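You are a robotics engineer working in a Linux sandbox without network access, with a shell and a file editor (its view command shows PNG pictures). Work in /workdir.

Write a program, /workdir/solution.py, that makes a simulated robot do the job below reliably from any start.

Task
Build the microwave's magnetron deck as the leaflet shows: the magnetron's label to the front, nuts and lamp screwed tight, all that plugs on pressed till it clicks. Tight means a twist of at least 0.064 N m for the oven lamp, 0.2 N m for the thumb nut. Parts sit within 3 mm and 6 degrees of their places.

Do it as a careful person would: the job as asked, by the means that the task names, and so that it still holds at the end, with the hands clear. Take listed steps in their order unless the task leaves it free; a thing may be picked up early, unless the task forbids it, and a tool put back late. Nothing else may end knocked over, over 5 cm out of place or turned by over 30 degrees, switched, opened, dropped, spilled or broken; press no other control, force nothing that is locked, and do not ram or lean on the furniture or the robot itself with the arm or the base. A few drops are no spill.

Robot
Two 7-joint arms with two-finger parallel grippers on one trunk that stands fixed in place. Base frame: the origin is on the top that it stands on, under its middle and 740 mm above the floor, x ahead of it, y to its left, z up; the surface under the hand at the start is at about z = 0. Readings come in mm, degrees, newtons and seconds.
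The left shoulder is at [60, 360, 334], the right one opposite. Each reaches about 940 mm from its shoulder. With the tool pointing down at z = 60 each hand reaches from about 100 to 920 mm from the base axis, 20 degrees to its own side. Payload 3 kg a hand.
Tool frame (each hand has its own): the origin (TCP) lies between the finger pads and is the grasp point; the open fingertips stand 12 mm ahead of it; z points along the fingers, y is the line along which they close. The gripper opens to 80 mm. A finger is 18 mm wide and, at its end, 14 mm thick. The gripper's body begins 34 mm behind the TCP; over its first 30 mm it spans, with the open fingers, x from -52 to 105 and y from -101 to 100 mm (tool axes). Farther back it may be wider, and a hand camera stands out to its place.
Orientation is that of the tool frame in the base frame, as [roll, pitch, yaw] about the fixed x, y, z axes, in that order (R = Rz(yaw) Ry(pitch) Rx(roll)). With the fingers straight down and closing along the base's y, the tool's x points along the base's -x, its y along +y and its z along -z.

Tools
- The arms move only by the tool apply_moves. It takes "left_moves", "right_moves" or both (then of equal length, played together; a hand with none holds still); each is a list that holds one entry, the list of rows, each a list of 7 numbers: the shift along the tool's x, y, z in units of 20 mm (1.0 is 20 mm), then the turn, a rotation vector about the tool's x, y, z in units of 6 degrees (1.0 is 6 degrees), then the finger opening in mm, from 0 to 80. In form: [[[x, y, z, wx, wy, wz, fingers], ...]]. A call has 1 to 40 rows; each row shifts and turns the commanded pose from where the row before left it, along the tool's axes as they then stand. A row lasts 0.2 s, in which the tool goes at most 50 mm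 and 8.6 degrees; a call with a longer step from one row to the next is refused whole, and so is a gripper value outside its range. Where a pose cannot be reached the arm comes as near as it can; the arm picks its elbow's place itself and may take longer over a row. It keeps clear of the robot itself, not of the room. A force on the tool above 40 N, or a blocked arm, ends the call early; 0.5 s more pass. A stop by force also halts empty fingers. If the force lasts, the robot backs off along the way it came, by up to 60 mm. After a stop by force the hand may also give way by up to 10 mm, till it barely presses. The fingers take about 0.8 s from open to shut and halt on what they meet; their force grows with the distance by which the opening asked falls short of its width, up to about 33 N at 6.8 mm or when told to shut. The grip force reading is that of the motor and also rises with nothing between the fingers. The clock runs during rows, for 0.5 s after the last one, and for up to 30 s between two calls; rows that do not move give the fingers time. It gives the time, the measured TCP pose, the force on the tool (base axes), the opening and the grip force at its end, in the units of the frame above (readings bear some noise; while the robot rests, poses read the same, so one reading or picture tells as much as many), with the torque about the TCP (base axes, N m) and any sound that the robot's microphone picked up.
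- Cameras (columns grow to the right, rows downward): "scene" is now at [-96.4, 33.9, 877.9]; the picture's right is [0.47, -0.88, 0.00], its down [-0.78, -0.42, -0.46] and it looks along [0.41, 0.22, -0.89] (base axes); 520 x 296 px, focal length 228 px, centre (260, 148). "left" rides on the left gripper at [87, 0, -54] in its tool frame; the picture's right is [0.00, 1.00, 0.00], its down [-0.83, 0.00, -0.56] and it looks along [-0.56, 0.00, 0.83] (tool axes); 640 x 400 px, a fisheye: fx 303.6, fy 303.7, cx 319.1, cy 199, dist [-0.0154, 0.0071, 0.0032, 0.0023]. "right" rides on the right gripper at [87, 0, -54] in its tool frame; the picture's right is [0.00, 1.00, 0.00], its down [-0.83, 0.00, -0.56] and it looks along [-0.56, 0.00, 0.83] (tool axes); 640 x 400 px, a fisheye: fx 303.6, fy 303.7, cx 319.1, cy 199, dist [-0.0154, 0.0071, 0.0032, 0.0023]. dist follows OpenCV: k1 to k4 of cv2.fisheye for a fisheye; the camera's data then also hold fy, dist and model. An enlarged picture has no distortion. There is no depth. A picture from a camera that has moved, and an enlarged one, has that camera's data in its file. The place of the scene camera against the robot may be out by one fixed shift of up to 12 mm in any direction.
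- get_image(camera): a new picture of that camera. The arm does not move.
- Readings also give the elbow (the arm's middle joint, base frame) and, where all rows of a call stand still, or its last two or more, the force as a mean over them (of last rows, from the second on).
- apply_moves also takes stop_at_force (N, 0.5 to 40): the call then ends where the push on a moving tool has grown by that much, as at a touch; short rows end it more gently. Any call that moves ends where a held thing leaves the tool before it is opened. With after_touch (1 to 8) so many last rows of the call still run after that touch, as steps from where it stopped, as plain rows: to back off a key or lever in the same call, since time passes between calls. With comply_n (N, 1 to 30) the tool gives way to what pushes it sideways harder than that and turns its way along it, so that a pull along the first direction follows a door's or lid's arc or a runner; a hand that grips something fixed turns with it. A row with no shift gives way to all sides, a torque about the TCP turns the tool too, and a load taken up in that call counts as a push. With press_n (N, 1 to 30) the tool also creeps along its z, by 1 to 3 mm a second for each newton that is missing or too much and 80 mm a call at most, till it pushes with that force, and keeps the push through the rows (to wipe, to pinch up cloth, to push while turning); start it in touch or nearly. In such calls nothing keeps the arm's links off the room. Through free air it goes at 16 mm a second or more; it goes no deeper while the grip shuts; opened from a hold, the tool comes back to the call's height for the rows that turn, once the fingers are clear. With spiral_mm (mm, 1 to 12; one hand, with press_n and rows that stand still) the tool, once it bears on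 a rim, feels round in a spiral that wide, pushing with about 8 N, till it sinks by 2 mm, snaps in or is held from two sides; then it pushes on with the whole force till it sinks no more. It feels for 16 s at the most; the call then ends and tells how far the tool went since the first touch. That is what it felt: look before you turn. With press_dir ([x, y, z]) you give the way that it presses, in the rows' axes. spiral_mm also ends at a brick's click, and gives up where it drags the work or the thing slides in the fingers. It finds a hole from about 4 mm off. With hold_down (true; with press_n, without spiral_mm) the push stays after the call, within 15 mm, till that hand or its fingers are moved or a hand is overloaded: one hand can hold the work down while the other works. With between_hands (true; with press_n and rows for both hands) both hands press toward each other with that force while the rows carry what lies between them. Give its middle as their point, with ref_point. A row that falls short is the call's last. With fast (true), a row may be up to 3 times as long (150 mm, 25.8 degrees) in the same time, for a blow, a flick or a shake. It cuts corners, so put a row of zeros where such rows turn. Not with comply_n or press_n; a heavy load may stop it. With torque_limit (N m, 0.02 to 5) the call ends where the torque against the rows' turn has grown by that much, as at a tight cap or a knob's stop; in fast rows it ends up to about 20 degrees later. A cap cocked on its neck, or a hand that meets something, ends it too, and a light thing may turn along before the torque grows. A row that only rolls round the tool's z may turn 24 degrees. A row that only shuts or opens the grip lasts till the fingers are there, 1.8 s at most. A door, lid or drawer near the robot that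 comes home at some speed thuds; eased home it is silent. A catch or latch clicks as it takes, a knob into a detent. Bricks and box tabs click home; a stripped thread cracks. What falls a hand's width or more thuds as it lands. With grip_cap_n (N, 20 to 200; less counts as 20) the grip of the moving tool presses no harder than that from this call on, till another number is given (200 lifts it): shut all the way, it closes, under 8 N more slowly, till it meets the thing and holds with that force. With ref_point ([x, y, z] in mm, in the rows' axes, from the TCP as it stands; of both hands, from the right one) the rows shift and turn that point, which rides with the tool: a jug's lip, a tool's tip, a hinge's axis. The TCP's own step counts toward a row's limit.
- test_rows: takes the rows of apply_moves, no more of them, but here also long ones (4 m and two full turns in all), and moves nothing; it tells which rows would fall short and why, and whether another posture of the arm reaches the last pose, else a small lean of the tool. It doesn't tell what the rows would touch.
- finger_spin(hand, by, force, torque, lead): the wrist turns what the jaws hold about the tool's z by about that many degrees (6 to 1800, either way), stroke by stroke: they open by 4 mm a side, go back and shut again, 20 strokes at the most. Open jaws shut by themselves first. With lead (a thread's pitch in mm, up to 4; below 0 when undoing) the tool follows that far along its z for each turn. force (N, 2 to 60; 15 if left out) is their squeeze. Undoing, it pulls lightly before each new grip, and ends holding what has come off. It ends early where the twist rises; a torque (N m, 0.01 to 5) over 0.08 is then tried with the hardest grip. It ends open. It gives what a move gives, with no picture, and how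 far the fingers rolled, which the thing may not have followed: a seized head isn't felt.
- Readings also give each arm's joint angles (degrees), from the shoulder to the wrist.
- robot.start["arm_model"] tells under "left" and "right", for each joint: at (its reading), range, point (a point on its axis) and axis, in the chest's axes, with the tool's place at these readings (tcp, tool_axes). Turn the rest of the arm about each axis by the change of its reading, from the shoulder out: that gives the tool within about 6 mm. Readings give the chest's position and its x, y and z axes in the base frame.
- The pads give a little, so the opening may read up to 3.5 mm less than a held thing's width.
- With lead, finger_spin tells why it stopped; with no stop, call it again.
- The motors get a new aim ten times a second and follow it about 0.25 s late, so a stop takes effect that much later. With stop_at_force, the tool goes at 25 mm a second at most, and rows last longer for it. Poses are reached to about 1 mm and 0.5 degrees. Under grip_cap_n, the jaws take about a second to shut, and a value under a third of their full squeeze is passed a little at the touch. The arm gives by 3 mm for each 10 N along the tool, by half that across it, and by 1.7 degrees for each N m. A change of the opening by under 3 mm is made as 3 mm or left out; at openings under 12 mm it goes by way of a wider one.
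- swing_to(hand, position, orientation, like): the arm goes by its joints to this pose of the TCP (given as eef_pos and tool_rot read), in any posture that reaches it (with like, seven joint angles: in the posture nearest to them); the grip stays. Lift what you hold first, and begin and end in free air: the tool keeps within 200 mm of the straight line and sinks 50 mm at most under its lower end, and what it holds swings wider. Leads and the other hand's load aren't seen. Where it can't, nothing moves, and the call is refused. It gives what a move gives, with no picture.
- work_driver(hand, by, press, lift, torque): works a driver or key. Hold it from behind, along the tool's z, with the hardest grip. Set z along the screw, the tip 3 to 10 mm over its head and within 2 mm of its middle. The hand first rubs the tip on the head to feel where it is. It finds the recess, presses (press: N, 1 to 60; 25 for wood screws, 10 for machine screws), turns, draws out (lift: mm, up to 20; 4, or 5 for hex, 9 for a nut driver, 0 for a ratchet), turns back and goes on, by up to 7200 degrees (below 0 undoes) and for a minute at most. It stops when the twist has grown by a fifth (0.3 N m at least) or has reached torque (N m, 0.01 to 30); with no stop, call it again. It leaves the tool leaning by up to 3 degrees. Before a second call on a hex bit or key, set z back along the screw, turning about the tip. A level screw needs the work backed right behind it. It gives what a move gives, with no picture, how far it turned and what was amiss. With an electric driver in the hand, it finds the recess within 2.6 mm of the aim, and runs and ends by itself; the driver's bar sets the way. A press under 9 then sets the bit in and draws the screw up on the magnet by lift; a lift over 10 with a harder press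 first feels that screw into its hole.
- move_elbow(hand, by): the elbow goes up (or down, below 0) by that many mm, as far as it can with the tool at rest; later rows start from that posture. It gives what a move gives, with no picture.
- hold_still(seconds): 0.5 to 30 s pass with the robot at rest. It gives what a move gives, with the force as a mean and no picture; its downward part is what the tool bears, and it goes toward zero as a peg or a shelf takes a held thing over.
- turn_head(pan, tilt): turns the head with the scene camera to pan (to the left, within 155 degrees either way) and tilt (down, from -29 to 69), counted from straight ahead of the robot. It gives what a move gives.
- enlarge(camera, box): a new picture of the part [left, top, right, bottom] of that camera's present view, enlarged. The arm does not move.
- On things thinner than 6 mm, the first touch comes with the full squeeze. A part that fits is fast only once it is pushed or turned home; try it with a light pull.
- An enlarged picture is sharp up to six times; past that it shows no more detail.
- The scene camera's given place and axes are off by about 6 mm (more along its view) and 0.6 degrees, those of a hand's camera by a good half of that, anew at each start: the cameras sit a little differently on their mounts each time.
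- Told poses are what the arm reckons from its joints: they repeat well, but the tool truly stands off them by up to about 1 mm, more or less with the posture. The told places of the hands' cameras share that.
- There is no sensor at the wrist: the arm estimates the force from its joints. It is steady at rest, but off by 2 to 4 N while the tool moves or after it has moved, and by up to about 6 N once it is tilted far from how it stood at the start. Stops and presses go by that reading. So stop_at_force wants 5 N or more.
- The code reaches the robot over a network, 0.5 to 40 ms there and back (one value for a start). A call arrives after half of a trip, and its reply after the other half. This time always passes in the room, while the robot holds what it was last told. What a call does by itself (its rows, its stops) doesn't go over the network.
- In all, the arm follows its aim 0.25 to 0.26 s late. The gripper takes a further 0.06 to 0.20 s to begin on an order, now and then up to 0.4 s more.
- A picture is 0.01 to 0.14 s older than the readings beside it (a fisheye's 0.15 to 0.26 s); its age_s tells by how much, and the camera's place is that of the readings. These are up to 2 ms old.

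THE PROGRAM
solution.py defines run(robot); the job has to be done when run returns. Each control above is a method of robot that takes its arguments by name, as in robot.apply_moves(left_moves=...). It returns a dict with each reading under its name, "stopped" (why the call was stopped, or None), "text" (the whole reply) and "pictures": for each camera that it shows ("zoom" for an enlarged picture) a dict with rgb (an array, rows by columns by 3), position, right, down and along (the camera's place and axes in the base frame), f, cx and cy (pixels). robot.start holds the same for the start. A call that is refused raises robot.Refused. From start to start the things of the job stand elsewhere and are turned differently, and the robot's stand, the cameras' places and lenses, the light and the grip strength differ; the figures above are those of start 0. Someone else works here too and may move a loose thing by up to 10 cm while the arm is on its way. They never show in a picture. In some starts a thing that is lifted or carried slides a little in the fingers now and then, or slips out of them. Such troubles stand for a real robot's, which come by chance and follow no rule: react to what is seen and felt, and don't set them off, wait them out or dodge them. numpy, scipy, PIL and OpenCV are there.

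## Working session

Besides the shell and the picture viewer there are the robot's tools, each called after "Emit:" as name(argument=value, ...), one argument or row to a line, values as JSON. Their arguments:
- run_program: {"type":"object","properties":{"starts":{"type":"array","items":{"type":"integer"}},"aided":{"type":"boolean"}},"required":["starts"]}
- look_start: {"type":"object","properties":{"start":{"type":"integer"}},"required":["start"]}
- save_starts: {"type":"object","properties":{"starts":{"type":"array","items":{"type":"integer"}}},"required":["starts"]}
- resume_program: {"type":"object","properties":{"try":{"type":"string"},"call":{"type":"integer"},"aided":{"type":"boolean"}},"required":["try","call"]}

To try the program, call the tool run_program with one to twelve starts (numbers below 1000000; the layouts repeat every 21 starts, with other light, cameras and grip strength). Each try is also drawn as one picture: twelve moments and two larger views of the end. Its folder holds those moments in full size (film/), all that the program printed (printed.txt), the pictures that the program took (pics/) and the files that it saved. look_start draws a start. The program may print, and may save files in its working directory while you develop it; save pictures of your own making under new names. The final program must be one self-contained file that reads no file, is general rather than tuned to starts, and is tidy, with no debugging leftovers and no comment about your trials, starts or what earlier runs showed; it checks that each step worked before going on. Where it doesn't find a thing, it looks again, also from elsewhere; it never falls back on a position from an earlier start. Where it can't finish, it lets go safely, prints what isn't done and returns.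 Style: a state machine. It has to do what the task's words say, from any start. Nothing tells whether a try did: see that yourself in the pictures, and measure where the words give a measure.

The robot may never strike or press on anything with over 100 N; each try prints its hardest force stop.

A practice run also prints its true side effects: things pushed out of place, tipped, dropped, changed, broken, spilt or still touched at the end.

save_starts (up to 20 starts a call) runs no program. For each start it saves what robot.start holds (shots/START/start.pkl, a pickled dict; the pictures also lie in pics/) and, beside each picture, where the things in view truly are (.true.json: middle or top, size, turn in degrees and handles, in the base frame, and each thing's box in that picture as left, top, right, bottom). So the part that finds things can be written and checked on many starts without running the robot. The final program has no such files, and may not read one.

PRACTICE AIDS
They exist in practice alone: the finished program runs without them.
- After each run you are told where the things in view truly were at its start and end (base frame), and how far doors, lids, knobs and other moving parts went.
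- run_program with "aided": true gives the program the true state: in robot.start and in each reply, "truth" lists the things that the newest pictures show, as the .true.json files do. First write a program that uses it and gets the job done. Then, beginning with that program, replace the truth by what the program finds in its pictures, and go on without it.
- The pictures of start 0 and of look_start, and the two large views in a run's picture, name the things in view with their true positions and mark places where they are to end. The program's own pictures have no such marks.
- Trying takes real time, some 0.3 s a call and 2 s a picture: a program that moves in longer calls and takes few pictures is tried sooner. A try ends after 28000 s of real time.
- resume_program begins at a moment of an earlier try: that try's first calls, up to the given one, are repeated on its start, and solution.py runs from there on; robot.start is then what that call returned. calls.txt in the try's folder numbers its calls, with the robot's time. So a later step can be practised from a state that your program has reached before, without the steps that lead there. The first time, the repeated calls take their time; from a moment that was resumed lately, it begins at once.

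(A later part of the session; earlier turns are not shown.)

```bash
cd /workdir/dev; cat src/d_arm.py src/e_body.py
```

```text
# ---------------------------------------------------------------------------
# The arms: kinematics and bulk
# ---------------------------------------------------------------------------

UPPER_ARM, ELBOW, FOREARM, WRIST, REACH = 316.0, 82.5, 384.0, 88.0, 207.0
LINKS = ((0, 0, 0), (0, -90, 0), (0, 90, UPPER_ARM), (ELBOW, 90, 0), (-ELBOW, -90, FOREARM), (0, 90, 0),
         (WRIST, 90, REACH))
JOINT_ZEROS = np.array([0, 0, 0, 0, 0, 180.0, 0])
JOINT_SENSES = {'left': np.array([-1, 1, -1, -1, -1, -1, -1]), 'right': np.array([1, 1, 1, -1, 1, -1, 1])}
HALF_TURN = np.diag([-1.0, -1.0, 1.0])
TWISTS = {degrees: turn(X, degrees)[:3, :3] for degrees in (-90, 0, 90)}

# Balls that cover the arm: link (-1 is the foot, 6 the tool), middle in that link's frame, radius.
ARM_BALLS = np.array([
    (-1, -85, 0, -290, 80), (-1, -5, 45, -310, 62), (-1, -5, -45, -310, 62), (-1, 0, 0, -250, 74),
    (0, 0, 0, -170, 64), (0, 0, -35, -85, 66), (0, 0, -65, 0, 68), (1, 0, 0, 0, 62), (1, 0, 0, 65, 68),
    (1, 0, -80, 45, 76), (2, 0, 0, -165, 68), (2, 0, 0, -95, 62), (2, 45, 35, -40, 62),
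    (3, 0, 0, -52, 64), (3, 0, 0, 52, 64), (3, -50, 45, 30, 62), (4, 0, 0, -275, 62), (4, 0, 15, -215, 60),
    (4, 0, 62, -160, 42), (4, 0, 85, -110, 38), (4, 0, 88, -55, 44), (4, 0, 72, 0, 58),
    (5, 0, 0, -5, 54), (5, 88, 28, 0, 56), (5, 88, -25, 0, 54), (6, 0, 0, -130, 49), (6, 0, 70, -122, 30),
    (6, 0, -70, -122, 30), (6, 93, 0, -64, 24), (6, 52, 0, -86, 20), (6, -38, 0, -60, 28),
    *[(6, 0, y, z, 32) for y in (-80, -40, 0, 40, 80) for z in (-55, -86)],
    *[(6, 0, y, -8, 23) for y in (-48, -24, 0, 24, 48)]], float)
FOOT, TRUNK, FOREARM_BALLS, OUTER_ARM, HAND_BALLS = slice(0, 5), slice(0, 13), slice(16, 20), slice(19, None), slice(28, None)


def about_z(radians):
    cosine, sine = np.cos(radians), np.sin(radians)
    axes = np.zeros(np.shape(radians) + (3, 3))
    axes[..., 0, 0], axes[..., 0, 1], axes[..., 1, 0], axes[..., 1, 1], axes[..., 2, 2] = cosine, -sine, sine, cosine, 1
    return axes


class Arm:
    """Joint angles are in degrees, as the robot reads them."""

    def __init__(self, side, limits):
        self.shoulder = np.array([60.0, 360.0 if side == 'left' else -360.0, 334.0])
        self.senses = JOINT_SENSES[side]
        self.low, self.high = np.array(limits, float).T
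        self.shunned = []

    def links(self, joints):
        """Origins and axes of the foot and the seven links; the last is the tool."""
        joints = np.radians(np.asarray(joints, float) * self.senses + JOINT_ZEROS)
        origins = [np.broadcast_to(self.shoulder, joints.shape[:-1] + (3,))]
        axes = [np.broadcast_to(np.eye(3), joints.shape[:-1] + (3, 3))]
        for index, (sideways, degrees, along) in enumerate(LINKS):
            turned = axes[-1] @ TWISTS[degrees] @ about_z(joints[..., index])
            origins.append(origins[-1] + axes[-1][..., 0] * sideways + turned[..., 2] * along)
            axes.append(turned)
        axes[-1] = axes[-1] @ HALF_TURN
        return np.stack(origins, -2), np.stack(axes, -3)

    def tool(self, joints):
        origins, axes = self.links(joints)
        return frame(origins[-1], axes[-1])

    def balls(self, joints, table=ARM_BALLS):
        """Middles and radii of the balls that cover the arm."""
        origins, axes = self.links(joints)
        link = table[:, 0].astype(int) + 1
        centres = origins[..., link, :] + (axes[..., link, :, :] @ table[:, 1:4, None])[..., 0]
        return np.concatenate([centres, np.broadcast_to(table[:, 4:], centres.shape[:-1] + (1,))], -1)

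    def postures(self, pose, step=3.0):
        """The joint angles that reach the pose, for the last joint in steps over its range."""
        last = np.radians(np.arange(self.low[6], self.high[6], step) * self.senses[6])
        sixth_axes = pose[:3, :3] @ HALF_TURN @ about_z(-last) @ TWISTS[-90]
        wrist = pose[:3, 3] - self.shoulder - REACH * pose[:3, 2] - WRIST * sixth_axes[..., 0]
        upper, lower = np.hypot(UPPER_ARM, ELBOW), np.hypot(FOREARM, ELBOW)
        found = []
        with np.errstate(invalid='ignore'):
            fourth = (np.arccos((upper ** 2 + lower ** 2 - (wrist ** 2).sum(-1)) / (2 * upper * lower))
                      + np.arctan2(UPPER_ARM, ELBOW) + np.arctan2(FOREARM, ELBOW) - 2 * np.pi)
            across = ELBOW - ELBOW * np.cos(fourth) - UPPER_ARM * np.sin(fourth)
            along = ELBOW * np.sin(fourth) - UPPER_ARM * np.cos(fourth) - FOREARM
            back = -np.einsum('nji,nj->ni', sixth_axes, wrist)
            lean = np.arcsin(back[:, 2] / across)
            for fifth in (lean, np.pi - lean):
                sixth = np.arctan2(along, across * np.cos(fifth)) - np.arctan2(back[:, 1], back[:, 0])
                outer = TWISTS[90] @ about_z(fourth) @ TWISTS[-90] @ about_z(fifth) @ TWISTS[90] @ about_z(sixth)
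                inner = sixth_axes @ outer.swapaxes(1, 2)
                for sign in BOTH:
                    found.append(np.column_stack([np.arctan2(sign * inner[:, 1, 2], sign * inner[:, 0, 2]),
                                                  sign * np.arccos(np.clip(inner[:, 2, 2], -1, 1)),
                                                  np.arctan2(sign * inner[:, 2, 1], -sign * inner[:, 2, 0]),
                                                  fourth, fifth, sixth, last]))
            middle = (self.low + self.high) / 2
            joints = ((np.degrees(np.vstack(found)) - JOINT_ZEROS) * self.senses - middle + 180) % 360 - 180 + middle
            return joints[self.margin(joints) > 3]

    def margin(self, joints):
        return np.minimum(joints - self.low, self.high - joints).min(-1)

    def strain(self, joints):
        """How awkward a posture is: near a joint's end, stretched out, wrung, or like one that was not reached."""
        room = np.minimum(joints - self.low, self.high - joints)
        return (4 * np.exp(-room / 7).sum(-1) + 4 * np.exp((28 - joints[..., 3]) / 10)
                + ((joints[..., [0, 2, 4]] / [110, 130, 90]) ** 2).sum(-1)
                + sum(6 * np.exp(-((joints - posture) ** 2).sum(-1) / 40 ** 2) for posture in self.shunned))

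    def nearest(self, pose, joints):
        """The posture for this pose that follows on from `joints`, or None."""
        found = self.postures(pose, 1.5)
        if not len(found):
            return None
        return found[np.argmin(((found - joints) ** 2).sum(1) + 30 * self.strain(found))]


CAMERA = frame((87, 0, -54), np.column_stack([Y, np.cross(unit((-0.5612, 0, 0.8277)), Y), unit((-0.5612, 0, 0.8277))]))
TIP = 12.25


@cache
def gripper_parts(opening):
    """The fingers, the body and the camera: each as its pose in the tool's frame and its boxes' low and high corners."""
    fingers = []
    for half, inner, outer, back, front in ((7.2, 0, 14.4, 0, TIP), (9, 0, 14.4, -5.5, 10.5), (9.3, 8.4, 19, -11, -5.5),
                                            (10, 11, 22.6, -17, -11), (10.5, 12.5, 26, -34, -17)):
        fingers += [((-half, opening / 2 + inner, back), (half, opening / 2 + outer, front)),
                    ((-half, -opening / 2 - outer, back), (half, -opening / 2 - inner, front))]
    body = [((-20.5, -102, -150), (20.5, 102, -34)), ((-53, -17, -80), (-20, 17, -42)), ((20, -7, -104), (82, 7, -66)),
            ((-45, -32, -160), (45, 32, -106))]
    camera = [((-13.3, -13.3, -24.7), (13.3, 13.3, 1.9))]
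    return [(pose, np.array(boxes, float)) for pose, boxes in ((np.eye(4), fingers), (np.eye(4), body), (CAMERA, camera))]


@cache
def gripper_corners(opening):
    ends = list(itertools.product((False, True), repeat=3))
    return [move(pose, np.where(ends, boxes[:, :1], boxes[:, 1:]).reshape(-1, 3)) for pose, boxes in gripper_parts(opening)]


@cache
def fingers_at(opening):
    solids = []
    outline = [(x * side, z) for side in BOTH for x, z in ((8.8, -5.5), (8.8, 9.3), (6.3, 11.8))]
    for side in BOTH:
        for colour, inner, outer in (('black', 0, 9.5), ('metal', 9.5, 14.35)):
            solids.append(Solid([(x, side * (opening / 2 + y), z) for x, z in outline for y in (inner, outer)], colour))
        sections = ((8.8, 8.4, 16, -5.5), (10.5, 18.5, 26, -23), (10.5, 12.5, 26, -34))
        solids.append(Solid([(x * k, side * (opening / 2 + y), z) for x, *ys, z in sections for y in ys for k in BOTH],
                            weight=0))
    return Kind('fingers', Shape(solids + [box(40, 202, (-105, -34), weight=0)], 0.7))


# ---------------------------------------------------------------------------
# What stands in the way
# ---------------------------------------------------------------------------

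def box_distance(offsets):
    """Signed distance from a box, given how far a point lies outside its sides along each axis."""
    outside = np.maximum(offsets, 0)
    return np.sqrt(np.einsum('...k,...k', outside, outside)) + np.minimum(offsets.max(-1), 0)


class Room:
    """The things as rough boxes, and the other arm, against which a whole arm with its load is checked."""

    def __init__(self, things, arm, other, load=None):
        self.arm, self.other = arm, other
        self.table = ARM_BALLS if load is None else np.vstack([ARM_BALLS, [(6, *point, 6) for point in load]])
        self.radii = self.table[:, 4]
        blocks = [(thing.pose @ pose, half) for thing in things for pose, half in thing.kind.shape.blocks]
        self.axes = np.hstack([pose[:3, :3] for pose, _ in blocks]).astype(np.float32)
        self.centres = np.concatenate([pose[:3, 3] @ pose[:3, :3] for pose, _ in blocks]).astype(np.float32)
        self.halves = np.concatenate([half for _, half in blocks]).astype(np.float32)

    def clearance(self, joints, with_hand=True):
        """The least room around the arm, for each posture."""
        centres = self.arm.balls(np.atleast_2d(joints), self.table)[..., :3]

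        def between(part, others, radii):
            own = centres[:, part]
            squares = (own ** 2).sum(-1)[..., None] + (others ** 2).sum(-1)[..., None, :] - 2 * own @ others.swapaxes(-1, -2)
            return (np.sqrt(np.maximum(squares, 0)) - self.radii[part, None] - radii).min((1, 2))

        moving = slice(TRUNK.stop - 3, None if with_hand else HAND_BALLS.start - 3)
        offsets = np.abs(centres[:, moving].astype(np.float32) @ self.axes - self.centres) - self.halves
        things = box_distance(offsets.reshape(*offsets.shape[:2], -1, 3)).min(-1)
        return np.min([(np.minimum(things, centres[:, moving, 2]) - self.radii[moving]).min(1),
                       between(slice(FOOT.stop, None), self.other[:, :3], self.other[:, 3]) - 10,
                       between(OUTER_ARM, centres[:, TRUNK], self.radii[TRUNK]) + 10,
                       between(HAND_BALLS, centres[:, FOREARM_BALLS], self.radii[FOREARM_BALLS]) + 20], axis=0)

    def passes(self, start, end, margin):
        """Whether the straight way between two postures keeps the margin, or what its ends have of it."""
        count = 3 + int((np.abs(end - start) @ [8, 8, 6, 6, 3, 3, 1.5]) / 25)
        room = self.clearance(np.linspace(start, end, count))
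        steps = np.arange(count)
        return bool((room >= np.minimum(margin, np.minimum(room[0] + 2 * steps, room[-1] + 2 * steps[::-1])) - 1).all())

    def route(self, start, end, margin, random):
        """Postures by way of which the arm gets from start to end, or None."""
        if self.passes(start, end, margin):
            return [end]
        raised = np.array([0, -25, 0, 130, 0, 75, 0])
        for spread in (20, 45, 70):
            stops = start + (end - start) * random.uniform(-0.1, 1.1, (400, 1))
            stops += (raised - stops) * [0, 1, 1, 1, 1, 1, 0] * random.uniform(0, spread / 60, (400, 1))
            stops += random.normal(0, spread, (400, 7)) * random.uniform(0.1, 0.8, (400, 1))
            stops = stops[self.arm.margin(stops) > 6]
            stops = np.vstack([start, end, stops[self.clearance(stops) > margin + 5][:120]])
            lengths = np.linalg.norm((stops[:, None] - stops) * [1.5, 1.5, 1.2, 1.2, 0.8, 0.8, 0.4], axis=2) + 15
            lengths[0, 1] = lengths[1, 0] = np.inf
            proven = set()
            for _ in range(250):
                before = dijkstra(lengths, indices=1, return_predecessors=True)[1]
                if before[0] < 0:
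                    break
                way = [0]
                while way[-1] != 1:
                    way.append(before[way[-1]])
                for a, b in itertools.pairwise(way):
                    if (a, b) not in proven and not self.passes(stops[a], stops[b], margin):
                        lengths[a, b] = lengths[b, a] = np.inf
                        break
                    proven.add((a, b))
                else:
                    return list(stops[way[1:]])
        return None


class Spot:
    """The things around one place in their true shapes, against which the gripper is checked."""

    def __init__(self, things, centre):
        points, planes = [np.zeros((1, 3))], [np.array([[0, 0, 1.0, 0]])]
        for thing in things:
            shape, local = thing.kind.shape, move(inv(thing.pose), centre)
            near = [s for s in shape.solids if s.distance(local) < 230]
            planes += [solid.planes @ inv(thing.pose) for solid in near]
            if near:
                points.append(move(thing.pose, shape.wires[np.linalg.norm(shape.wires - local, axis=1) < 230]))
        self.points = np.vstack(points).astype(np.float32)
        self.planes = np.vstack(planes).astype(np.float32)
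        self.firsts = np.cumsum([0] + [len(p) for p in planes[:-1]])

    def distance(self, points):
        heights = points.astype(np.float32) @ self.planes[:, :3].T + self.planes[:, 3]
        return np.maximum.reduceat(heights, self.firsts, axis=1).min(1)

    def clearance(self, pose, opening, cap=10.0):
        """The room around the fingers, and around the rest of the gripper."""
        room = []
        for (mount, boxes), corners in zip(gripper_parts(opening), gripper_corners(opening)):
            low, high = boxes[:, 0], boxes[:, 1]
            local = move(inv(pose @ mount).astype(np.float32), self.points)
            near = local[((local > low.min(0) - cap) & (local < high.max(0) + cap)).all(1)][:, None]
            room.append(min(self.distance(move(pose, corners)).min(),
                            box_distance(np.maximum(low - near, near - high)).min(initial=cap)))
        return room[0], min(room[1:])


# ---------------------------------------------------------------------------
# Moving and looking
# ---------------------------------------------------------------------------

DOWN = turn(Y, 180)
WIDE = 80.0
MARGIN = 18.0
PARKED = np.array([0.0, -35, -70, 115, -30, 80, 19])
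AIM = CAMERA @ turn(X, 8)


class Setback(Exception):
    """A step did not go as planned."""


def cheapest(options, rate, least=0.0):
    """The result with the lowest cost. Options are (first cost, option); `rate` gives (further cost, result) or None."""
    best = None
    for cost, option in sorted(options, key=lambda entry: entry[0]):
        if best and cost + least >= best[0]:
            break
        rated = rate(option)
        if rated and (best is None or cost + rated[0] < best[0]):
            best = (cost + rated[0], rated[1])
    return best


def rows_along(poses, opening, step=30.0, degrees=8.0):
    """Rows that take the tool straight from pose to pose, by at most `step` and `degrees` each."""
    rows = []
    for start, end in itertools.pairwise(poses):
        distance, turned = gap(start, end)
        count = max(1, int(np.ceil(max(distance / step, turned / degrees))))
        for a, b in itertools.pairwise(blend(start, end, k / count) for k in range(count + 1)):
            change = inv(a) @ b
            rows.append([*(change[:3, 3] / 20).tolist(), *(rotvec(change) / 6).tolist(), float(opening)])
    return rows


def still_rows(count, opening):
    return [[0.0] * 6 + [float(opening)]] * count


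class Hand:
    """`load` is the thing it holds, `hold` that thing's pose in the tool's frame, `trail` its way back to free air."""

    def __init__(self, side, start):
        self.side = side
        self.arm = Arm(side, start['arm_model'][side]['range'])
        self.lens = {key: start['pictures'][side][key] for key in ('f', 'cx', 'cy')}
        self.correction = np.eye(4)
        self.mat = None
        self.asked = WIDE
        self.load = self.hold = None
        self.trail = []
        self.read(start)

    def read(self, reply):
        turned = Rotation.from_euler('xyz', reply[self.side + '_tool_rot'], degrees=True)
        self.pose = frame(reply[self.side + '_eef_pos'], turned.as_matrix())
        self.joints = np.array(reply[self.side + '_joint angles'], float)
        self.opening = float(reply[self.side + '_opening'])
        self.force = np.array(reply[self.side + '_force'], float)
        self.torque = np.array(reply[self.side + '_torque'], float)
        if self.load:
            self.load.pose = self.pose @ self.hold


class Body:
    """The robot, and the things that it knows of."""

    def __init__(self, robot):
        self.robot = robot
        self.hands = [Hand(side, robot.start) for side in ('left', 'right')]
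        self.active = self.hands[0]
        self.things = []
        self.clicked = False
        self.random = np.random.default_rng(0)

    def call(self, control, **arguments):
        try:
            reply = getattr(self.robot, control)(**arguments)
        except self.robot.Refused as refusal:
            raise Setback(f'{control} was refused: {refusal}') from None
        if 'left_eef_pos' in reply:
            for hand in self.hands:
                hand.read(reply)
        self.clicked |= any(sound in str(reply.get('heard')) for sound in ('snap', 'click'))
        for hand in self.hands:
            if hand.load and (hand.opening < 3 or 'left the tool' in str(reply.get('stopped'))):
                hand.load = None
                raise Setback('the part slipped out of the fingers')
        return reply

    def known(self, kind):
        return [thing for thing in self.things if thing.kind is kind]

    def on_table(self, points, border=0.0):
        """Which points lie over the table. The leaflet stands in its middle, at the back."""
        x, y, _ = np.moveaxis(move(inv(self.known(LEAFLET)[0].pose), points), -1, 0)
        return (np.abs(x) < 750 - border) & (y < np.where(np.abs(x) < 210, 10, 205) - border / 2) & (points[..., 0] > border - 110)

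    def other(self, hand):
        return self.hands[hand is self.hands[0]]

    def room(self, hand, load=None, hold=None):
        """What the hand has to keep clear of once the other is parked."""
        if load is None:
            load, hold = hand.load, hand.hold
        other = self.other(hand)
        return Room([thing for thing in self.things if thing is not load], hand.arm, other.arm.balls(PARKED),
                    None if load is None else move(hold, load.kind.shape.outline))

    def travel(self, hand, goal):
        """Parks the other arm, and takes this one through free air to the posture."""
        other = self.other(hand)
        for each in self.hands:
            self.back_out(each)
        if np.abs(other.joints - PARKED).max() > 10:
            room = self.room(other)
            room.other = hand.arm.balls(hand.joints)
            self.swing(other, PARKED, room)
        self.active = hand
        self.swing(hand, goal, self.room(hand))

    def swing(self, hand, goal, room):
        """Where the robot declines a swing close to itself, the tool is led along the same way."""
        way = room.route(hand.joints, goal, MARGIN, self.random)
        if way is None:
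            hand.arm.shunned.append(goal)
            raise Setback('there is no free way for the arm')
        for start, end in zip([hand.joints, *way], way):
            count = int(np.ceil((np.abs(end - start) / [50, 50, 50, 50, 70, 70, 130]).max()))
            for joints in np.linspace(start, end, count + 1)[1:]:
                pose = hand.arm.tool(joints)
                turned = Rotation.from_matrix(pose[:3, :3]).as_euler('xyz', degrees=True)
                try:
                    reply = self.call('swing_to', hand=hand.side, position=pose[:3, 3].tolist(),
                                      orientation=turned.tolist(), like=joints.tolist())
                except Setback:
                    reply = self.glide(hand, *map(hand.arm.tool, np.linspace(hand.joints, joints, 9)[1:]), step=20)
                if reply['stopped'] or gap(hand.pose, pose)[0] > 12:
                    hand.arm.shunned.append(goal)
                    raise Setback(f'the arm did not get there: {reply["stopped"]}')

    def play(self, hand, rows, **options):
        for first in range(0, len(rows), 40):
            reply = self.call('apply_moves', **{hand.side + '_moves': [rows[first:first + 40]]}, **options)
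            if reply['stopped']:
                break
        return reply

    def glide(self, hand, *poses, step=30.0, degrees=7.0, **options):
        return self.play(hand, rows_along([hand.pose, *poses], hand.asked, step, degrees), **options)

    def ensure_reach(self, hand, *poses):
        """Asks the robot whether the tool can go straight from pose to pose."""
        rows = rows_along([hand.pose, *poses], hand.asked, 40, 20)[:40]
        text = self.call('test_rows', **{hand.side + '_moves': [rows]})['text']
        if 'fall short' in text:
            hand.arm.shunned.append(hand.joints)
            raise Setback(text)

    def feel(self, hand, *poses):
        """Glides slowly in among the things, through what should be free air, and notes the way back."""
        self.ensure_reach(hand, *poses)
        for pose in poses:
            hand.trail.append(hand.pose)
            self.glide(hand, pose, step=5, degrees=2, stop_at_force=10)
            if gap(hand.pose, pose)[0] > 3:
                hand.arm.shunned.append(hand.joints)
                raise Setback('the hand met something')

    def back_out(self, hand):
        """Goes back to free air by the way the hand came."""
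        trail, hand.trail = hand.trail[::-1], []
        if trail and self.glide(hand, *trail, step=10, degrees=4)['stopped']:
            hand.trail = [trail[-1], frame(trail[-1][:3, 3] * Z - hand.pose[:3, 3] * Z) @ hand.pose]
            raise Setback('the hand was stopped on its way out')

    def open_to(self, hand, opening, **options):
        hand.asked = opening
        self.play(hand, still_rows(2, opening), **options)

    def press(self, hand, force, rows, **options):
        """Pushes straight down."""
        self.play(hand, still_rows(rows, hand.asked), press_n=force, press_dir=(-hand.pose[2, :3]).tolist(), **options)

    def stroke(self, hand, arc, closed, squeeze):
        """Takes the tool along the arc with the fingers at `closed`, and back with them open.

        Returns the torque about the vertical with which it was held back at the arc's end.
        """
        there = (rows_along([hand.pose, arc[0]], hand.asked) + still_rows(1, closed) + rows_along(arc, closed)
                 + still_rows(2, closed))
        stopped = self.play(hand, there, grip_cap_n=squeeze)['stopped']
        torque = hand.torque[2]
        print(' %.2f' % torque, end='')  # dev
        if stopped or self.play(hand, still_rows(1, hand.asked) + rows_along(arc[::-1], hand.asked))['stopped']:
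            raise Setback('the hand met something as it turned')
        return torque

    def picture(self, hand, points, border=0.15, slop=0.6):
        """An enlarged picture of the points by the hand's camera."""
        self.call('hold_still', seconds=0.5)
        local = move(inv(hand.pose @ CAMERA @ hand.correction), points)
        off_axis = np.arctan2(np.linalg.norm(local[:, :2], axis=1), local[:, 2])[:, None]
        pixels = unit(local[:, :2]) * off_axis * hand.lens['f'] + [hand.lens['cx'], hand.lens['cy']]
        low, high = np.clip([pixels.min(0), pixels.max(0)], 0, [640, 400])
        half = int(np.clip((high - low).max() * (0.5 + border), 55, 165))
        column, row = np.clip((low + high) / 2, half, [640 - half, 400 - half]).astype(int).tolist()
        reply = self.call('enlarge', camera=hand.side, box=[column - half, row - half, column + half, row + half])
        view = View(reply['pictures']['zoom'], hand)
        view.slop = slop
        view.cover = [Thing(fingers_at(round(hand.opening, 1)), hand.pose)]
        if hand.load:
            view.cover.append(Thing(hand.load.kind, hand.load.pose))
        other = self.other(hand)
        view.balls = np.vstack([hand.arm.balls(hand.joints)[:OUTER_ARM.start], other.arm.balls(other.joints)])
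        return view

    def look(self, points, distance, rate_direction, hands=None, border=0.15):
        """Takes a camera to where it sees the points best, and returns its picture.

        rate_direction gives the cost of looking from a direction (from the points to the eye).
        """
        target = (points.min(0) + points.max(0)) / 2
        sights, rooms = {}, {hand: self.room(hand) for hand in hands or self.hands if not hand.load}
        options = []
        for index, direction in enumerate(DIRECTIONS):
            first = rate_direction(direction)
            for farther, roll in itertools.product((1.0, 1.4), range(0, 360, 30)):
                pose = frame(target + direction * distance * farther) @ align(Z, -direction) @ turn(Z, roll) @ inv(AIM)
                for hand in rooms:
                    outward = unit((pose[:3, 3] - hand.arm.shoulder) * [1, 1, 0])
                    awkward = 2 * (1 + pose[2, 2]) + 0.4 * (1 + pose[:3, 0] @ outward) + 0.8 * (hand is not self.active)
                    options.append((first + awkward + 3 * (farther - 1), (hand, pose, (index, farther))))

        def rate(option):
            hand, pose, key = option
            eye = move(pose, CAMERA[:3, 3])
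            if key not in sights:
                sights[key] = in_sight(eye, points, [thing for thing in self.things if thing.kind is not UNKNOWN])
            postures = hand.arm.postures(pose, 5)
            costs = hand.arm.strain(postures) + np.abs(postures - hand.joints).mean(1) / 50
            for k in np.argsort(costs)[:5:2]:
                if rooms[hand].clearance(postures[k])[0] > MARGIN + 12:
                    balls = np.vstack([hand.arm.balls(postures[k])[:OUTER_ARM.start], rooms[hand].other])
                    seen = sights[key] & in_sight(eye, points, (), balls)
                    return costs[k] + 10 * (1 - seen.mean()), (hand, postures[k])
            return None

        best = cheapest(options, rate, 2.0)
        if best is None:
            raise Setback('no place to look from')
        hand, joints = best[1]
        self.travel(hand, joints)
        if hand.asked != WIDE and not hand.load:
            self.open_to(hand, WIDE)
        return self.picture(hand, points, border)
```

```bash
cd /workdir/dev; cat src/f_plan.py src/g_steps.py exp1.py harness.py
```

```text
# ---------------------------------------------------------------------------
# Choosing how to hold a thing
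# ---------------------------------------------------------------------------

LEANS = (0, 7, 13, 18, 24, 32, 39, 45, 51, 58, 68, 80, 90, 105, 120, 135)
DEPTHS = (2, 5, 8, 11, 14, 17)
EXIT_STEPS = [((0, 0, 1), -1.0), *[((*side, up), 0.3 - 0.8 * up) for up in (1, 0) for side in ((1, 0), (0, 1), (0, -1), (-1, 0))]]
PROBES = np.array([(x, y, -34) for x in (-20, 20) for y in (-101, -50, 0, 50, 101)]
                  + [(x, y, z) for x, z in ((-52, -43), (96, -46), (76, -60)) for y in (-13, 13)], float)
PAD = np.array(list(itertools.product(np.linspace(-8, 8, 9), [0], np.linspace(-5, 12, 18))))


@dataclass(eq=False)
class Grip:
    """`tool` is the tool's pose in the thing's frame."""
    tool: np.ndarray
    width: float
    lean: float


@dataclass(eq=False)
class Stance:
    """How a hand gets at a thing: from the posture `joints` in free air to the posture `inner`.

    `way` holds the shifts of the tool from its last pose at the start, at each bend, and where the thing comes free.
    `at` is the thing's pose, in that one of its like-looking turns to which the grip refers.
    """
    hand: Hand
    joints: np.ndarray
    way: list
    inner: np.ndarray
    opening: float
    at: np.ndarray


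@cache
def grips_of(kind):
    """(cost, grip) for each way to hold a thing of this kind."""
    grips, signs = [], BOTH if kind.fold == 1 else (1,)
    for (middle, axis, width, cost), sign, depth in itertools.product(kind.grips, signs, DEPTHS):
        upright = frame(middle, np.column_stack([np.cross(sign * axis, -Z), sign * axis, -Z]))
        for lean in {side * degrees for degrees in LEANS for side in BOTH}:
            tool = upright @ turn(Y, lean) @ shift(z=-depth)
            covered = kind.shape.distance(move(tool, PAD + Y * (width / 2 - 1)), 2) < 0
            spare = min(kind.shape.distance(move(tool, PAD * 1.12 + Y * side * (width / 2 + 3)), 3).min() for side in BOTH)
            if spare > 0.6 and (covered.mean() > 0.2 or depth <= 11):
                grips.append((cost + (depth / 8) ** 2 + abs(lean) / 25, Grip(tool, width, lean)))
    return grips


class Site:
    """A thing in one pose, and the ways in which the hands can get at it there.

    `rise` is how far the thing must go straight up to come free; `slant` is the sine by which the pads may lean.
    A round thing is tried at every `notch` degrees.
    """

    def __init__(self, body, thing, pose, rise, slant=0.1, notch=15):
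        self.body, self.kind, self.rise, self.slant = body, thing.kind, rise, slant
        self.poses = pose @ self.kind.turns
        if self.kind.fold == ROUND:
            pose = level(pose, self.kind.axis)
            self.poses = np.array([pose @ side @ turn(self.kind.axis, -degrees)
                                   for side in self.kind.turns[::ROUND] for degrees in np.arange(0, 360, notch)])
        self.others = [other for other in body.things if other is not thing]
        self.here = Thing(self.kind, pose)
        self.spot = Spot(self.others + [self.here], self.here.middle)
        self.around = Spot(self.others, self.here.middle)
        for name in ('clear_turns', 'fit', 'room', 'stance'):
            setattr(self, name, cache(getattr(self, name)))

    def clear_turns(self, grip):
        """The thing's turns in which the gripper is about level, points down, and has no corner in anything."""
        tools = self.poses @ grip.tool
        turns = np.flatnonzero((tools[:, 2, 2] < -0.1) & (np.abs(tools[:, 2, 1]) < self.slant))
        probes = PROBES @ tools[turns, :3, :3].swapaxes(1, 2) + tools[turns, None, :3, 3]
        return turns[self.spot.distance(probes.reshape(-1, 3)).reshape(-1, len(PROBES)).min(1) > 0]

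    def options(self, grip, hand):
        """(first cost, turn) for each turn in which this hand may be able to apply the grip."""
        turns = self.clear_turns(grip)
        tools = self.poses[turns] @ grip.tool
        wrists = np.linalg.norm(tools[:, :3, 3] - tools[:, :3, 2] * REACH - hand.arm.shoulder, axis=1)
        outward = unit((self.here.middle - hand.arm.shoulder) * [1, 1, 0])
        costs = 2 * (1 + tools[:, 2, 2]) + 12 * tools[:, 2, 1] ** 2 + 0.2 * (1 + tools[:, :3, 0] @ outward)
        return [(cost, index) for cost, index, wrist in zip(costs, turns, wrists) if 120 < wrist < 805]

    def tightness(self, pose, opening, width):
        """The cost of the gripper's being close to things, or None if it touches them."""
        fingers, rest = self.spot.clearance(pose, opening)
        if fingers < 0.8 or rest < 1.5:
            return None
        fingers = min(fingers, self.around.clearance(pose, width)[0])
        return None if fingers < 0.8 else 3 * np.exp((0.8 - fingers) / 1.5) + 4 * np.exp((1.5 - rest) / 3)

    def fit(self, grip, index):
        """The cost of this grip in this turn, and how wide the fingers can open there; or None."""
        for extra, spare in ((0, 14), (0.8, 9), (2, 5)):
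            opening = min(WIDE, grip.width + spare)
            tight = self.tightness(self.poses[index] @ grip.tool, opening, grip.width)
            if tight is not None:
                return extra + tight, opening
        return None

    def room(self, grip, hand):
        return Room(self.others + [self.here], hand.arm, self.body.other(hand).arm.balls(PARKED),
                    move(inv(grip.tool), self.kind.shape.outline))

    def stance_in(self, grip, hand, index):
        """The best (cost, stance) for this grip and hand in this turn, or None."""
        if not self.fit(grip, index):
            return None
        (tight, opening), pose, room = self.fit(grip, index), self.poses[index] @ grip.tool, self.room(grip, hand)
        postures = hand.arm.postures(pose, 4)
        costs = hand.arm.strain(postures) + np.abs(postures - hand.joints).mean(1) / 120
        ranked = np.argsort(costs)[:40]
        ranked = ranked[room.clearance(postures[ranked], with_hand=False) > 5] if len(ranked) else ranked
        for k in ranked[:9:4]:
            found = self.way_out(pose, opening, grip, postures[k], room)
            if found:
                return tight + costs[k] + found[0], Stance(hand, *found[1:], postures[k], opening, self.poses[index])
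        return None

    def stance(self, grip, hand):
        """The best (cost, stance) for this grip and hand, or None."""
        return cheapest(self.options(grip, hand), lambda index: self.stance_in(grip, hand, index), 1.5)

    def way_out(self, pose, opening, grip, joints, room):
        """Cost, posture in free air, and the way from there to the pose; or None. It is sought upward first."""
        free = frame(unit(Z - pose[2, 1] * pose[:3, 1]) * self.rise) @ pose
        if any(min(self.spot.clearance(blend(pose, free, share), opening)) < 0.6 for share in (0.3, 0.6, 1)):
            return None
        load = move(inv(grip.tool), self.kind.shape.outline)
        outward = unit((pose[:3, 3] - room.arm.shoulder) * [1, 1, 0])
        axes = 30 * np.array([outward, np.cross(Z, outward), Z])
        order = itertools.count()
        queue, tried = [(0.0, next(order), [(0, 0, 0), (0, 0, 0)], joints)], set()
        while queue and len(tried) < 36:
            rank, _, cells, before = heapq.heappop(queue)
            if cells[0] in tried:
                continue
            tried.add(cells[0])
            here, halfway = (frame(cell @ axes) @ free for cell in (np.array(cells[0]), np.mean(cells[:2], axis=0)))
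            if cells[0] != cells[1] and any(min(*self.spot.clearance(p, opening), self.around.distance(move(p, load)).min()) < 1.5
                                            for p in (here, halfway)):
                continue
            posture = room.arm.nearest(here, before)
            if posture is None or np.abs(posture - before).max() > 35 or room.clearance(posture, False)[0] < 3:
                continue
            if cells[0][2] and room.clearance(posture)[0] > MARGIN - 4:
                steps = np.diff(cells, axis=0)
                bends = [cell for cell, a, b in zip(cells[1:], steps, steps[1:]) if (a != b).any()]
                return (0.7 * np.abs(steps[:, :2]).sum() + 0.5 * room.arm.strain(posture), posture,
                        [frame(cell @ axes) @ free @ inv(pose) for cell in np.array([cells[0], *bends])])
            for step, price in EXIT_STEPS:
                heapq.heappush(queue, (rank + price, next(order), [tuple(np.add(cells[0], step)), *cells], posture))
        return None


def level(pose, axis):
    """A round thing's pose, turned about its axis till one of its other axes is level."""
    along = pose[:3, :3] @ axis
    sideways = unit(np.cross(Z if abs(along[2]) < 0.999 else X, along))
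    return frame(pose[:3, 3], np.column_stack([along, sideways, np.cross(along, sideways)] if axis is X
                                              else [np.cross(sideways, along), sideways, along]))


def best_grip(sites, hands, penalty=lambda grip, hand: 0):
    """The cheapest (cost, (grip, stances)) with which one hand can hold the thing at all of the sites, or None."""
    options = []
    for (cost, grip), hand in itertools.product(grips_of(sites[0].kind), hands):
        firsts = [min((first for first, _ in site.options(grip, hand)), default=None) for site in sites]
        if None not in firsts:
            options.append((cost + sum(firsts) + penalty(grip, hand), (grip, hand, sum(firsts))))

    def rate(option):
        grip, hand, counted = option
        found = []
        for site in sites:
            found.append(site.stance(grip, hand))
            if not found[-1]:
                return None
        return sum(cost for cost, _ in found) - counted, (grip, [stance for _, stance in found])

    return cheapest(options, rate, 2.5 * len(sites))


def best_stroke(site, hands, penalty=lambda grip, hand: 0):
    """The cheapest (cost, (grip, stance, degrees)) by which a hand can turn a round thing clockwise, or None."""
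    count = len(site.poses)
    notch, options = 360 / count, []
    for (cost, grip), hand in itertools.product(grips_of(site.kind), hands):
        firsts = {index: first for first, index in site.options(grip, hand)} if abs(grip.lean) < 35 else {}
        for index, first in firsts.items():
            run = list(itertools.takewhile(firsts.__contains__, (index + np.arange(int(120 / notch) + 1)) % count))
            if len(run) > 1:
                hoped = 300 / (notch * (len(run) - 1))
                options.append((cost + first + hoped + penalty(grip, hand), (grip, hand, run, hoped)))

    def rate(option):
        grip, hand, run, hoped = option
        fits = list(itertools.takewhile(bool, (site.fit(grip, index) for index in run)))
        found = (len(fits) - 1) * notch > 3.5 and site.stance_in(grip, hand, run[0])
        if not found:
            return None
        cost, stance = found
        posture, rated = stance.inner, []
        for k in range(1, len(fits)):
            before, posture = posture, hand.arm.nearest(site.poses[run[k]] @ grip.tool, posture)
            if (posture is None or np.abs(posture - before).max() > 12 + 2 * notch
                    or site.room(grip, hand).clearance(posture, False)[0] < 5):
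                break
            tight = max(fit[0] for fit in fits[:k + 1]) - fits[0][0]
            rated.append((cost + tight + hand.arm.strain(posture) + 300 / (notch * k) - hoped, k))
        if not rated:
            return None
        cost, notches = min(rated)
        stance.opening = min(grip.width + 9, *(fit[1] for fit in fits[:notches + 1]))
        return cost, (grip, stance, notches * notch)

    return cheapest(options, rate, 8.0)


def free_places(body, thing, count=8):
    """Places on the table with much room around them, and far apart."""
    places = np.array(list(itertools.product(range(130, 620, 20), range(-800, 801, 20), [0.0])))
    room = np.min([box_distance(np.abs(move(inv(other.pose @ pose), places + [0, 0, 8])) - half)
                   for other in body.things if other is not thing for pose, half in other.kind.shape.blocks], axis=0)
    reaches = np.sort([np.linalg.norm((places - hand.arm.shoulder)[:, :2], axis=1) for hand in body.hands], axis=0)
    room -= thing.kind.shape.radius
    worth = np.where((room > 8) & body.on_table(places, 120), np.minimum(room, 110) + 50 * (reaches[1] < 680), -np.inf)
    worth -= np.maximum(np.abs(reaches[0] - 450) - 100, 0) / 3 + np.linalg.norm(places - thing.middle, axis=1) / 20
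    chosen = []
    while len(chosen) < count and np.isfinite(worth.max()):
        chosen.append(places[worth.argmax()])
        worth[np.linalg.norm(places - chosen[-1], axis=1) < 110] = -np.inf
    return chosen


def stopover(body, thing, goal, reach):
    """The cheapest plan that lays the thing down where it can be taken up again as the goal wants it, or None.

    `reach` gives the (cost, plan) by which the thing gets to a site. If there is no such place, the thing is laid on
    another side, from which there may be.
    """
    kind = thing.kind
    downs = sorted(kind.downs, key=lambda down: angle(kind.nearest(kind.resting(down), thing.pose)[2, :3], thing.pose[2, :3]))
    downs = [down for down in downs if kind.stands(down)]
    plans, others = [], []
    for place in free_places(body, thing):
        for yaw, down in itertools.product(body.random.permutation(np.arange(0, 360, 45)), downs[:3]):
            if yaw >= kind.period(down):
                continue
            site = Site(body, thing, frame(place) @ turn(Z, yaw) @ kind.resting(down), 15)
            there = reach(site)
            onward = there and best_grip([goal, site], body.hands)
            if there:
                (plans if onward else others).append((there[0] + (onward[0] if onward else 20 * (down is downs[0])), there[1]))
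            if len(plans) >= 3:
                return min(plans, key=lambda plan: plan[0])
    return min(plans or others, key=lambda plan: plan[0], default=None)


# ---------------------------------------------------------------------------
# The leaflet's steps
# ---------------------------------------------------------------------------

@dataclass(eq=False)
class Step:
    """A part goes on its base at `seat` (in the base's frame).

    entry: the height over the seat at which the two first meet.  bearing: the height at which it stops when rightly
    aimed and not pushed.  clicks: it is pressed home.  twist, lead: the torque in N m to which it is screwed, and its
    thread's pitch.  fast: it has clicked or come tight.
    """
    kind: Kind
    base: Kind
    seat: np.ndarray
    entry: float
    bearing: float = 1.0
    clicks: bool = False
    twist: float = 0.0
    lead: float = 0.0
    part: Thing = None
    fast: bool = False


def leaflet_steps():
    return [*[Step(GROMMET, DECK, shift(65, 68 * side, 12), 32) for side in BOTH],
            Step(GASKET, DECK, shift(-110, 0, 36), 4, 2),
            Step(MAGNETRON, DECK, shift(-110, 0, 40.3), 20),
            Step(MOTOR, DECK, shift(65, 0, 24), 20),
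            *[Step(NUT, DECK, shift(-110, 75 * side, 43.3), 15.3, 5.5, twist=0.2, lead=1) for side in BOTH],
            *[Step(NUT, DECK, shift(65, 68 * side, 27.8), 16.2, 5.5, twist=0.2, lead=1) for side in BOTH],
            Step(LID, MAGNETRON, shift(-16, 0, 77), 8, clicks=True),
            Step(CUTOUT, MAGNETRON, shift(30, 0, 55), 6, clicks=True),
            Step(DUCT, DECK, shift(-18, 0, 12), 15),
            Step(WHEEL, MOTOR, shift(0, 0, 39.6), 14, clicks=True),
            Step(RELAY, DECK, shift(165, -5, 24), 8, 6, clicks=True),
            Step(FUSE, DECK, shift(165, -66, 25.3), 6, 2.5, clicks=True),
            Step(CAPACITOR, DECK, shift(165, 60, 12), 22),
            Step(BOOT, CAPACITOR, shift(0, 0, 79), 10, clicks=True),
            Step(LAMP, DECK, shift(-190, -50, 16), 16, 9.4, twist=0.064, lead=2.8)]


import harness,re,pickle,os,sys
from lib import *
def tighten(job,arc,degrees):
    b,h,step=job.body,job.hand,job.step
    def tru():
        b.picture(h,corners_of(job.part),0.3); ts=[t for t in b.truth if step.kind.name in t['name']]
        if not ts: return None
        t=min(ts,key=lambda t:np.linalg.norm(t['centre']-job.part.middle)); return t['centre'],t['yaw']
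    def stroke(limit,cap,sep):
        first=rows_along([h.pose,arc[0]],h.asked)+still_rows(1,0)
        if sep: b.play(h,first+still_rows(1,0),grip_cap_n=cap); first=[]
        t0=h.torque[2]; r=b.play(h,first+rows_along(arc,0),grip_cap_n=cap,torque_limit=limit)
        print('lim',limit,'cap',cap,'sep',sep,'t0 %.2f t %.2f'%(t0,h.torque[2]),'ang %.0f'%gap(h.pose,arc[0])[1],'F',h.force.round(0),'grip %.0f'%r[h.side+'_gripper_force'],(r['stopped'] or '')[:140],r.get('heard') or '',end=' ')
        b.play(h,still_rows(1,h.asked)); b.glide(h,arc[0],degrees=8)
    n=int((step.bearing-0.3)/step.lead*360/degrees); nut=step.kind is NUT
    for k in range(n):
        stroke([0.2,0.3,0.15,0.4,0.25][k%5] if nut else [0.1,0.2,0.15][k%3],20,k%2); print(tru() if k%6==0 else '')
    for k in range(14):
        stroke([0.3,0.25,0.2][k%3] if nut else [0.2,0.15][k%2],20,k%2); print(tru())
    for cap in (20,200) if nut else (20,):
        for lim in (0.2,0.3,0.4,0.5,0.7,1.0):
            stroke(lim,cap,1); print(tru())
    if abs(job.grip.lean)<1:
        b.glide(h,arc[len(arc)//2])
        for tq in (0.25,0.4) if nut else (0.08,):
            r=b.call('finger_spin',hand=h.side,by=15,torque=tq,lead=step.lead); print([l for l in r['text'].split('\n') if not l.startswith(('left_','right_','time_s','chest','head','truth'))],h.opening,tru())
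    return True
def probe(robot,side,seed):
    j=Job(robot); b=j.body; j.rise(); out=[]; rnd=np.random.default_rng(seed); h=b.hands[side=='right']
    def row(a,c):
        c=inv(a)@c; return [*(c[:3,3]/20).tolist(),*(rotvec(c)/6).tolist(),40.0]
    at=lambda az,r,z:shift(60+r*np.cos(np.radians(az)),360+r*np.sin(np.radians(az)),z)
    n=0
    while n<70:
        az,yaw=rnd.uniform(-65,35),rnd.uniform(0,360); ps=h.arm.postures(at(az,280,240)@turn(Z,yaw)@DOWN)
        ps=ps[b.room(h).clearance(ps)>20] if len(ps) else ps
        if not len(ps): continue
        try: b.travel(h,ps[np.argmin(h.arm.strain(ps))])
        except Setback: continue
        n+=1
        for k in range(12):
            a,z=az+rnd.uniform(-12,12),rnd.choice([40,55,70,100,130,170]); R=turn(Z,yaw+rnd.uniform(-20,20))@DOWN@turn(Y,rnd.choice([0,0,0,-12,12,-24,24,-40,40]))
            poses=[h.pose,at(a,300,240)@R]+[at(a,r,z)@R for r in range(300,109,-5)]
            r=robot.test_rows(**{h.side+'_moves':[[row(p,q) for p,q in zip(poses,poses[1:])]]})
            out.append((h.side,poses,r['text'].split('\ntruth')[0],h.joints.copy(),b.other(h).joints.copy()))
    pickle.dump(out,open('probe.pkl','wb'))
"""dev wrapper: logs, checkpoints (ck/NN.pkl at each choose), pictures with overlays; resumes by time_s"""
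import sys,time,pickle,os,glob,traceback,json
import lib
from lib import *
KINDS={k.name:k for k in vars(lib).values() if isinstance(k,Kind)}; KINDS.update({k.name:k for k in TRAYS})
class P(pickle.Pickler):
    def persistent_id(s,o):
        if isinstance(o,Kind): return ('f',[k for k in np.arange(0,810)/10 if False] or float(o.shape.solids[0].points[:,1].max()*-2)) if o.name=='fingers' else ('k',o.name)
        if isinstance(o,Hand): return ('h',o.side)
class U(pickle.Unpickler):
    def persistent_load(s,p): return KINDS[p[1]] if p[0]=='k' else fingers_at(round(p[1],1)) if p[0]=='f' else s.hands[p[1]]
def dump(o,f):
    with open(f,'wb') as h: P(h).dump(o)
class HH: pass
def load(f,hands=None):
    u=U(open(f,'rb'))
    if hands is None:
        hands={s:HH() for s in('left','right')}
        for s,(c,m) in pickle.load(open(os.path.dirname(f)+'/../hands.pkl','rb')).items(): hands[s].correction,hands[s].mat,hands[s].side=c,m,s
    u.hands=hands; return u.load()
TN={'magnetron deck':'deck','mesh gasket':'gasket','fan motor':'motor','air duct':'duct','rubber grommet':'grommet','thumb nut':'nut','thermal cutout':'cutout','filter box lid':'lid','blower wheel':'wheel','cartridge fuse':'fuse','power relay':'relay','terminal boot':'boot','oven lamp':'lamp'}
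def truth(job,b):
    p=job.part; ts=[t for t in getattr(b,'truth',None) or [] if TN.get(t['name'],t['name'])==p.kind.name]
    if ts:
        t=min(ts,key=lambda t:np.linalg.norm(t['centre']-p.middle)); print('  TRUE',np.array(t['centre']),'yaw',t['yaw'],'tilt',t['tilt'],'mine',(p.middle-t['centre']).round(1),'yaw %.0f'%np.degrees(np.arctan2(p.pose[1,0],p.pose[0,0])) if p.kind.fold<3 else '')
class Stop(Exception): pass
def drive(robot,stop=lambda job,state:False,patch=None,resume=None):
    out=sys.stdout; sys.stdout=open('log.txt','w',buffering=1); os.makedirs('ck',exist_ok=True); os.makedirs('v',exist_ok=True)
    np.set_printoptions(suppress=True,linewidth=200)
    t=robot.start['time_s']; saved=None; cv2.setNumThreads(1)
    if t>0:
        fs=sorted([f for f in sorted(glob.glob('/workdir/runs/*start%s/ck/*.pkl'%os.getcwd().split('start')[-1])) if not resume or all(w in f for w in resume.split())],key=lambda f:-abs(float(f.split('_')[-1][:-4])-t)); print('time',t)
        st=pickle.load(open('/workdir/shots/1/start.pkl','rb')); robot_start=dict(robot.start); 
        lens=pickle.load(open(os.path.dirname(fs[-1])+'/../lens.pkl','rb')); robot_start.update(lens)
        class R:
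            start=robot_start
            def __getattr__(s,n): return getattr(robot,n)
        job=Job(R()); b=job.body; saved=load(fs[-1],{h.side:h for h in b.hands}); print('resumed',fs[-1])
        for h in b.hands: vars(h).update(saved['hands'][h.side])
        b.things,b.active=saved['things'],saved['active']; fresh=job.steps; vars(job).update(saved['job'])
        for a in job.steps:
            n=min((n for n in fresh if n.kind is a.kind),key=lambda n:gap(n.seat,a.seat)[0])
            for k,v in vars(n).items():
                if k not in('part','fast') or not hasattr(a,k): setattr(a,k,v)
    else:
        job=Job(robot); b=job.body; lens=dict(arm_model=robot.start['arm_model'],pictures={s:{k:robot.start['pictures'][s][k] for k in('f','cx','cy')} for s in('left','right')})
    pickle.dump(lens,open('lens.pkl','wb'))
    call=b.call; clock=[t,0]; texts=open('texts.txt','w',buffering=1)
    def c(n,**k):
        try: r=call(n,**k)
        except Setback as e:
            texts.write('REFUSED %s %s %s\n'%(n,k,e)); print('  REFUSED',n,e,*([np.round(k['like']),'from',np.round([h for h in b.hands if h.side==k['hand']][0].joints),np.round(k['position']),np.round([h for h in b.hands if h.side==k['hand']][0].pose[:3,3])] if n=='swing_to' else [])); raise
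        clock[0]=r.get('time_s',clock[0]); b.reply=r
        if n=='enlarge': b.truth=r.get('truth')
        extra=[l for l in r['text'].split('\n') if not l.startswith(('left_','right_','time_s','chest','head','truth','left joints allow','right joints allow'))]
        texts.write('%.2f %s %s | %s\n'%(clock[0],n,{a:v for a,v in k.items() if 'moves' not in a and a not in('position','orientation','like')},' / '.join(extra)[:400]))
        return r
    b.call=c; pic=b.picture
    def p(*a,**k):
        v=pic(*a,**k); clock[1]+=1; print('  [v%d]'%clock[1],end=''); dump((v,[Thing(x.kind,x.pose) for x in b.things if x is not v.hand.load]),'v/%d.pkl'%clock[1]); return v
    b.picture=p
    if patch: patch(job)
    state=getattr(job,saved['state']) if saved else job.rise; t0=time.time(); n=0
    try:
        while state:
            name=state.__name__; n+=1; i=job.steps.index(job.step) if job.step else -1
            pickle.dump({h.side:(h.correction,h.mat) for h in b.hands},open('hands.pkl','wb'))
            if name not in('rise','survey'):
                dump(dict(state=name,things=b.things,active=b.active,job={k:v for k,v in vars(job).items() if k!='body' and not callable(v)}|({'views':[]} if name in('choose','study') else {}),hands={h.side:{k:getattr(h,k) for k in('correction','mat','asked','load','hold','trail')} for h in b.hands}),'ck/%03d_%s_%.2f.pkl'%(n,name,clock[0]))
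            if name!='choose': print('%s %d %s t=%.2f real %.0f cpu %.0f'%(name,i,job.step.kind.name if job.step else '',clock[0],time.time()-t0,time.process_time()))
            if stop(job,name): break
            try:
                state=state()
                if name in('study','check') and job.part: truth(job,b)
            except Setback as e:
                if name in('study','check','pick','carry','insert') and job.part: truth(job,b)
                print('  at',b.active.pose[:3,3].round(1),b.active.force); state=job.after(e)
    except Exception: traceback.print_exc(file=sys.stdout)
    print('end t=%.2f real %.0f cpu %.0f'%(clock[0],time.time()-t0,time.process_time()))
    sys.stdout=out; return job
```

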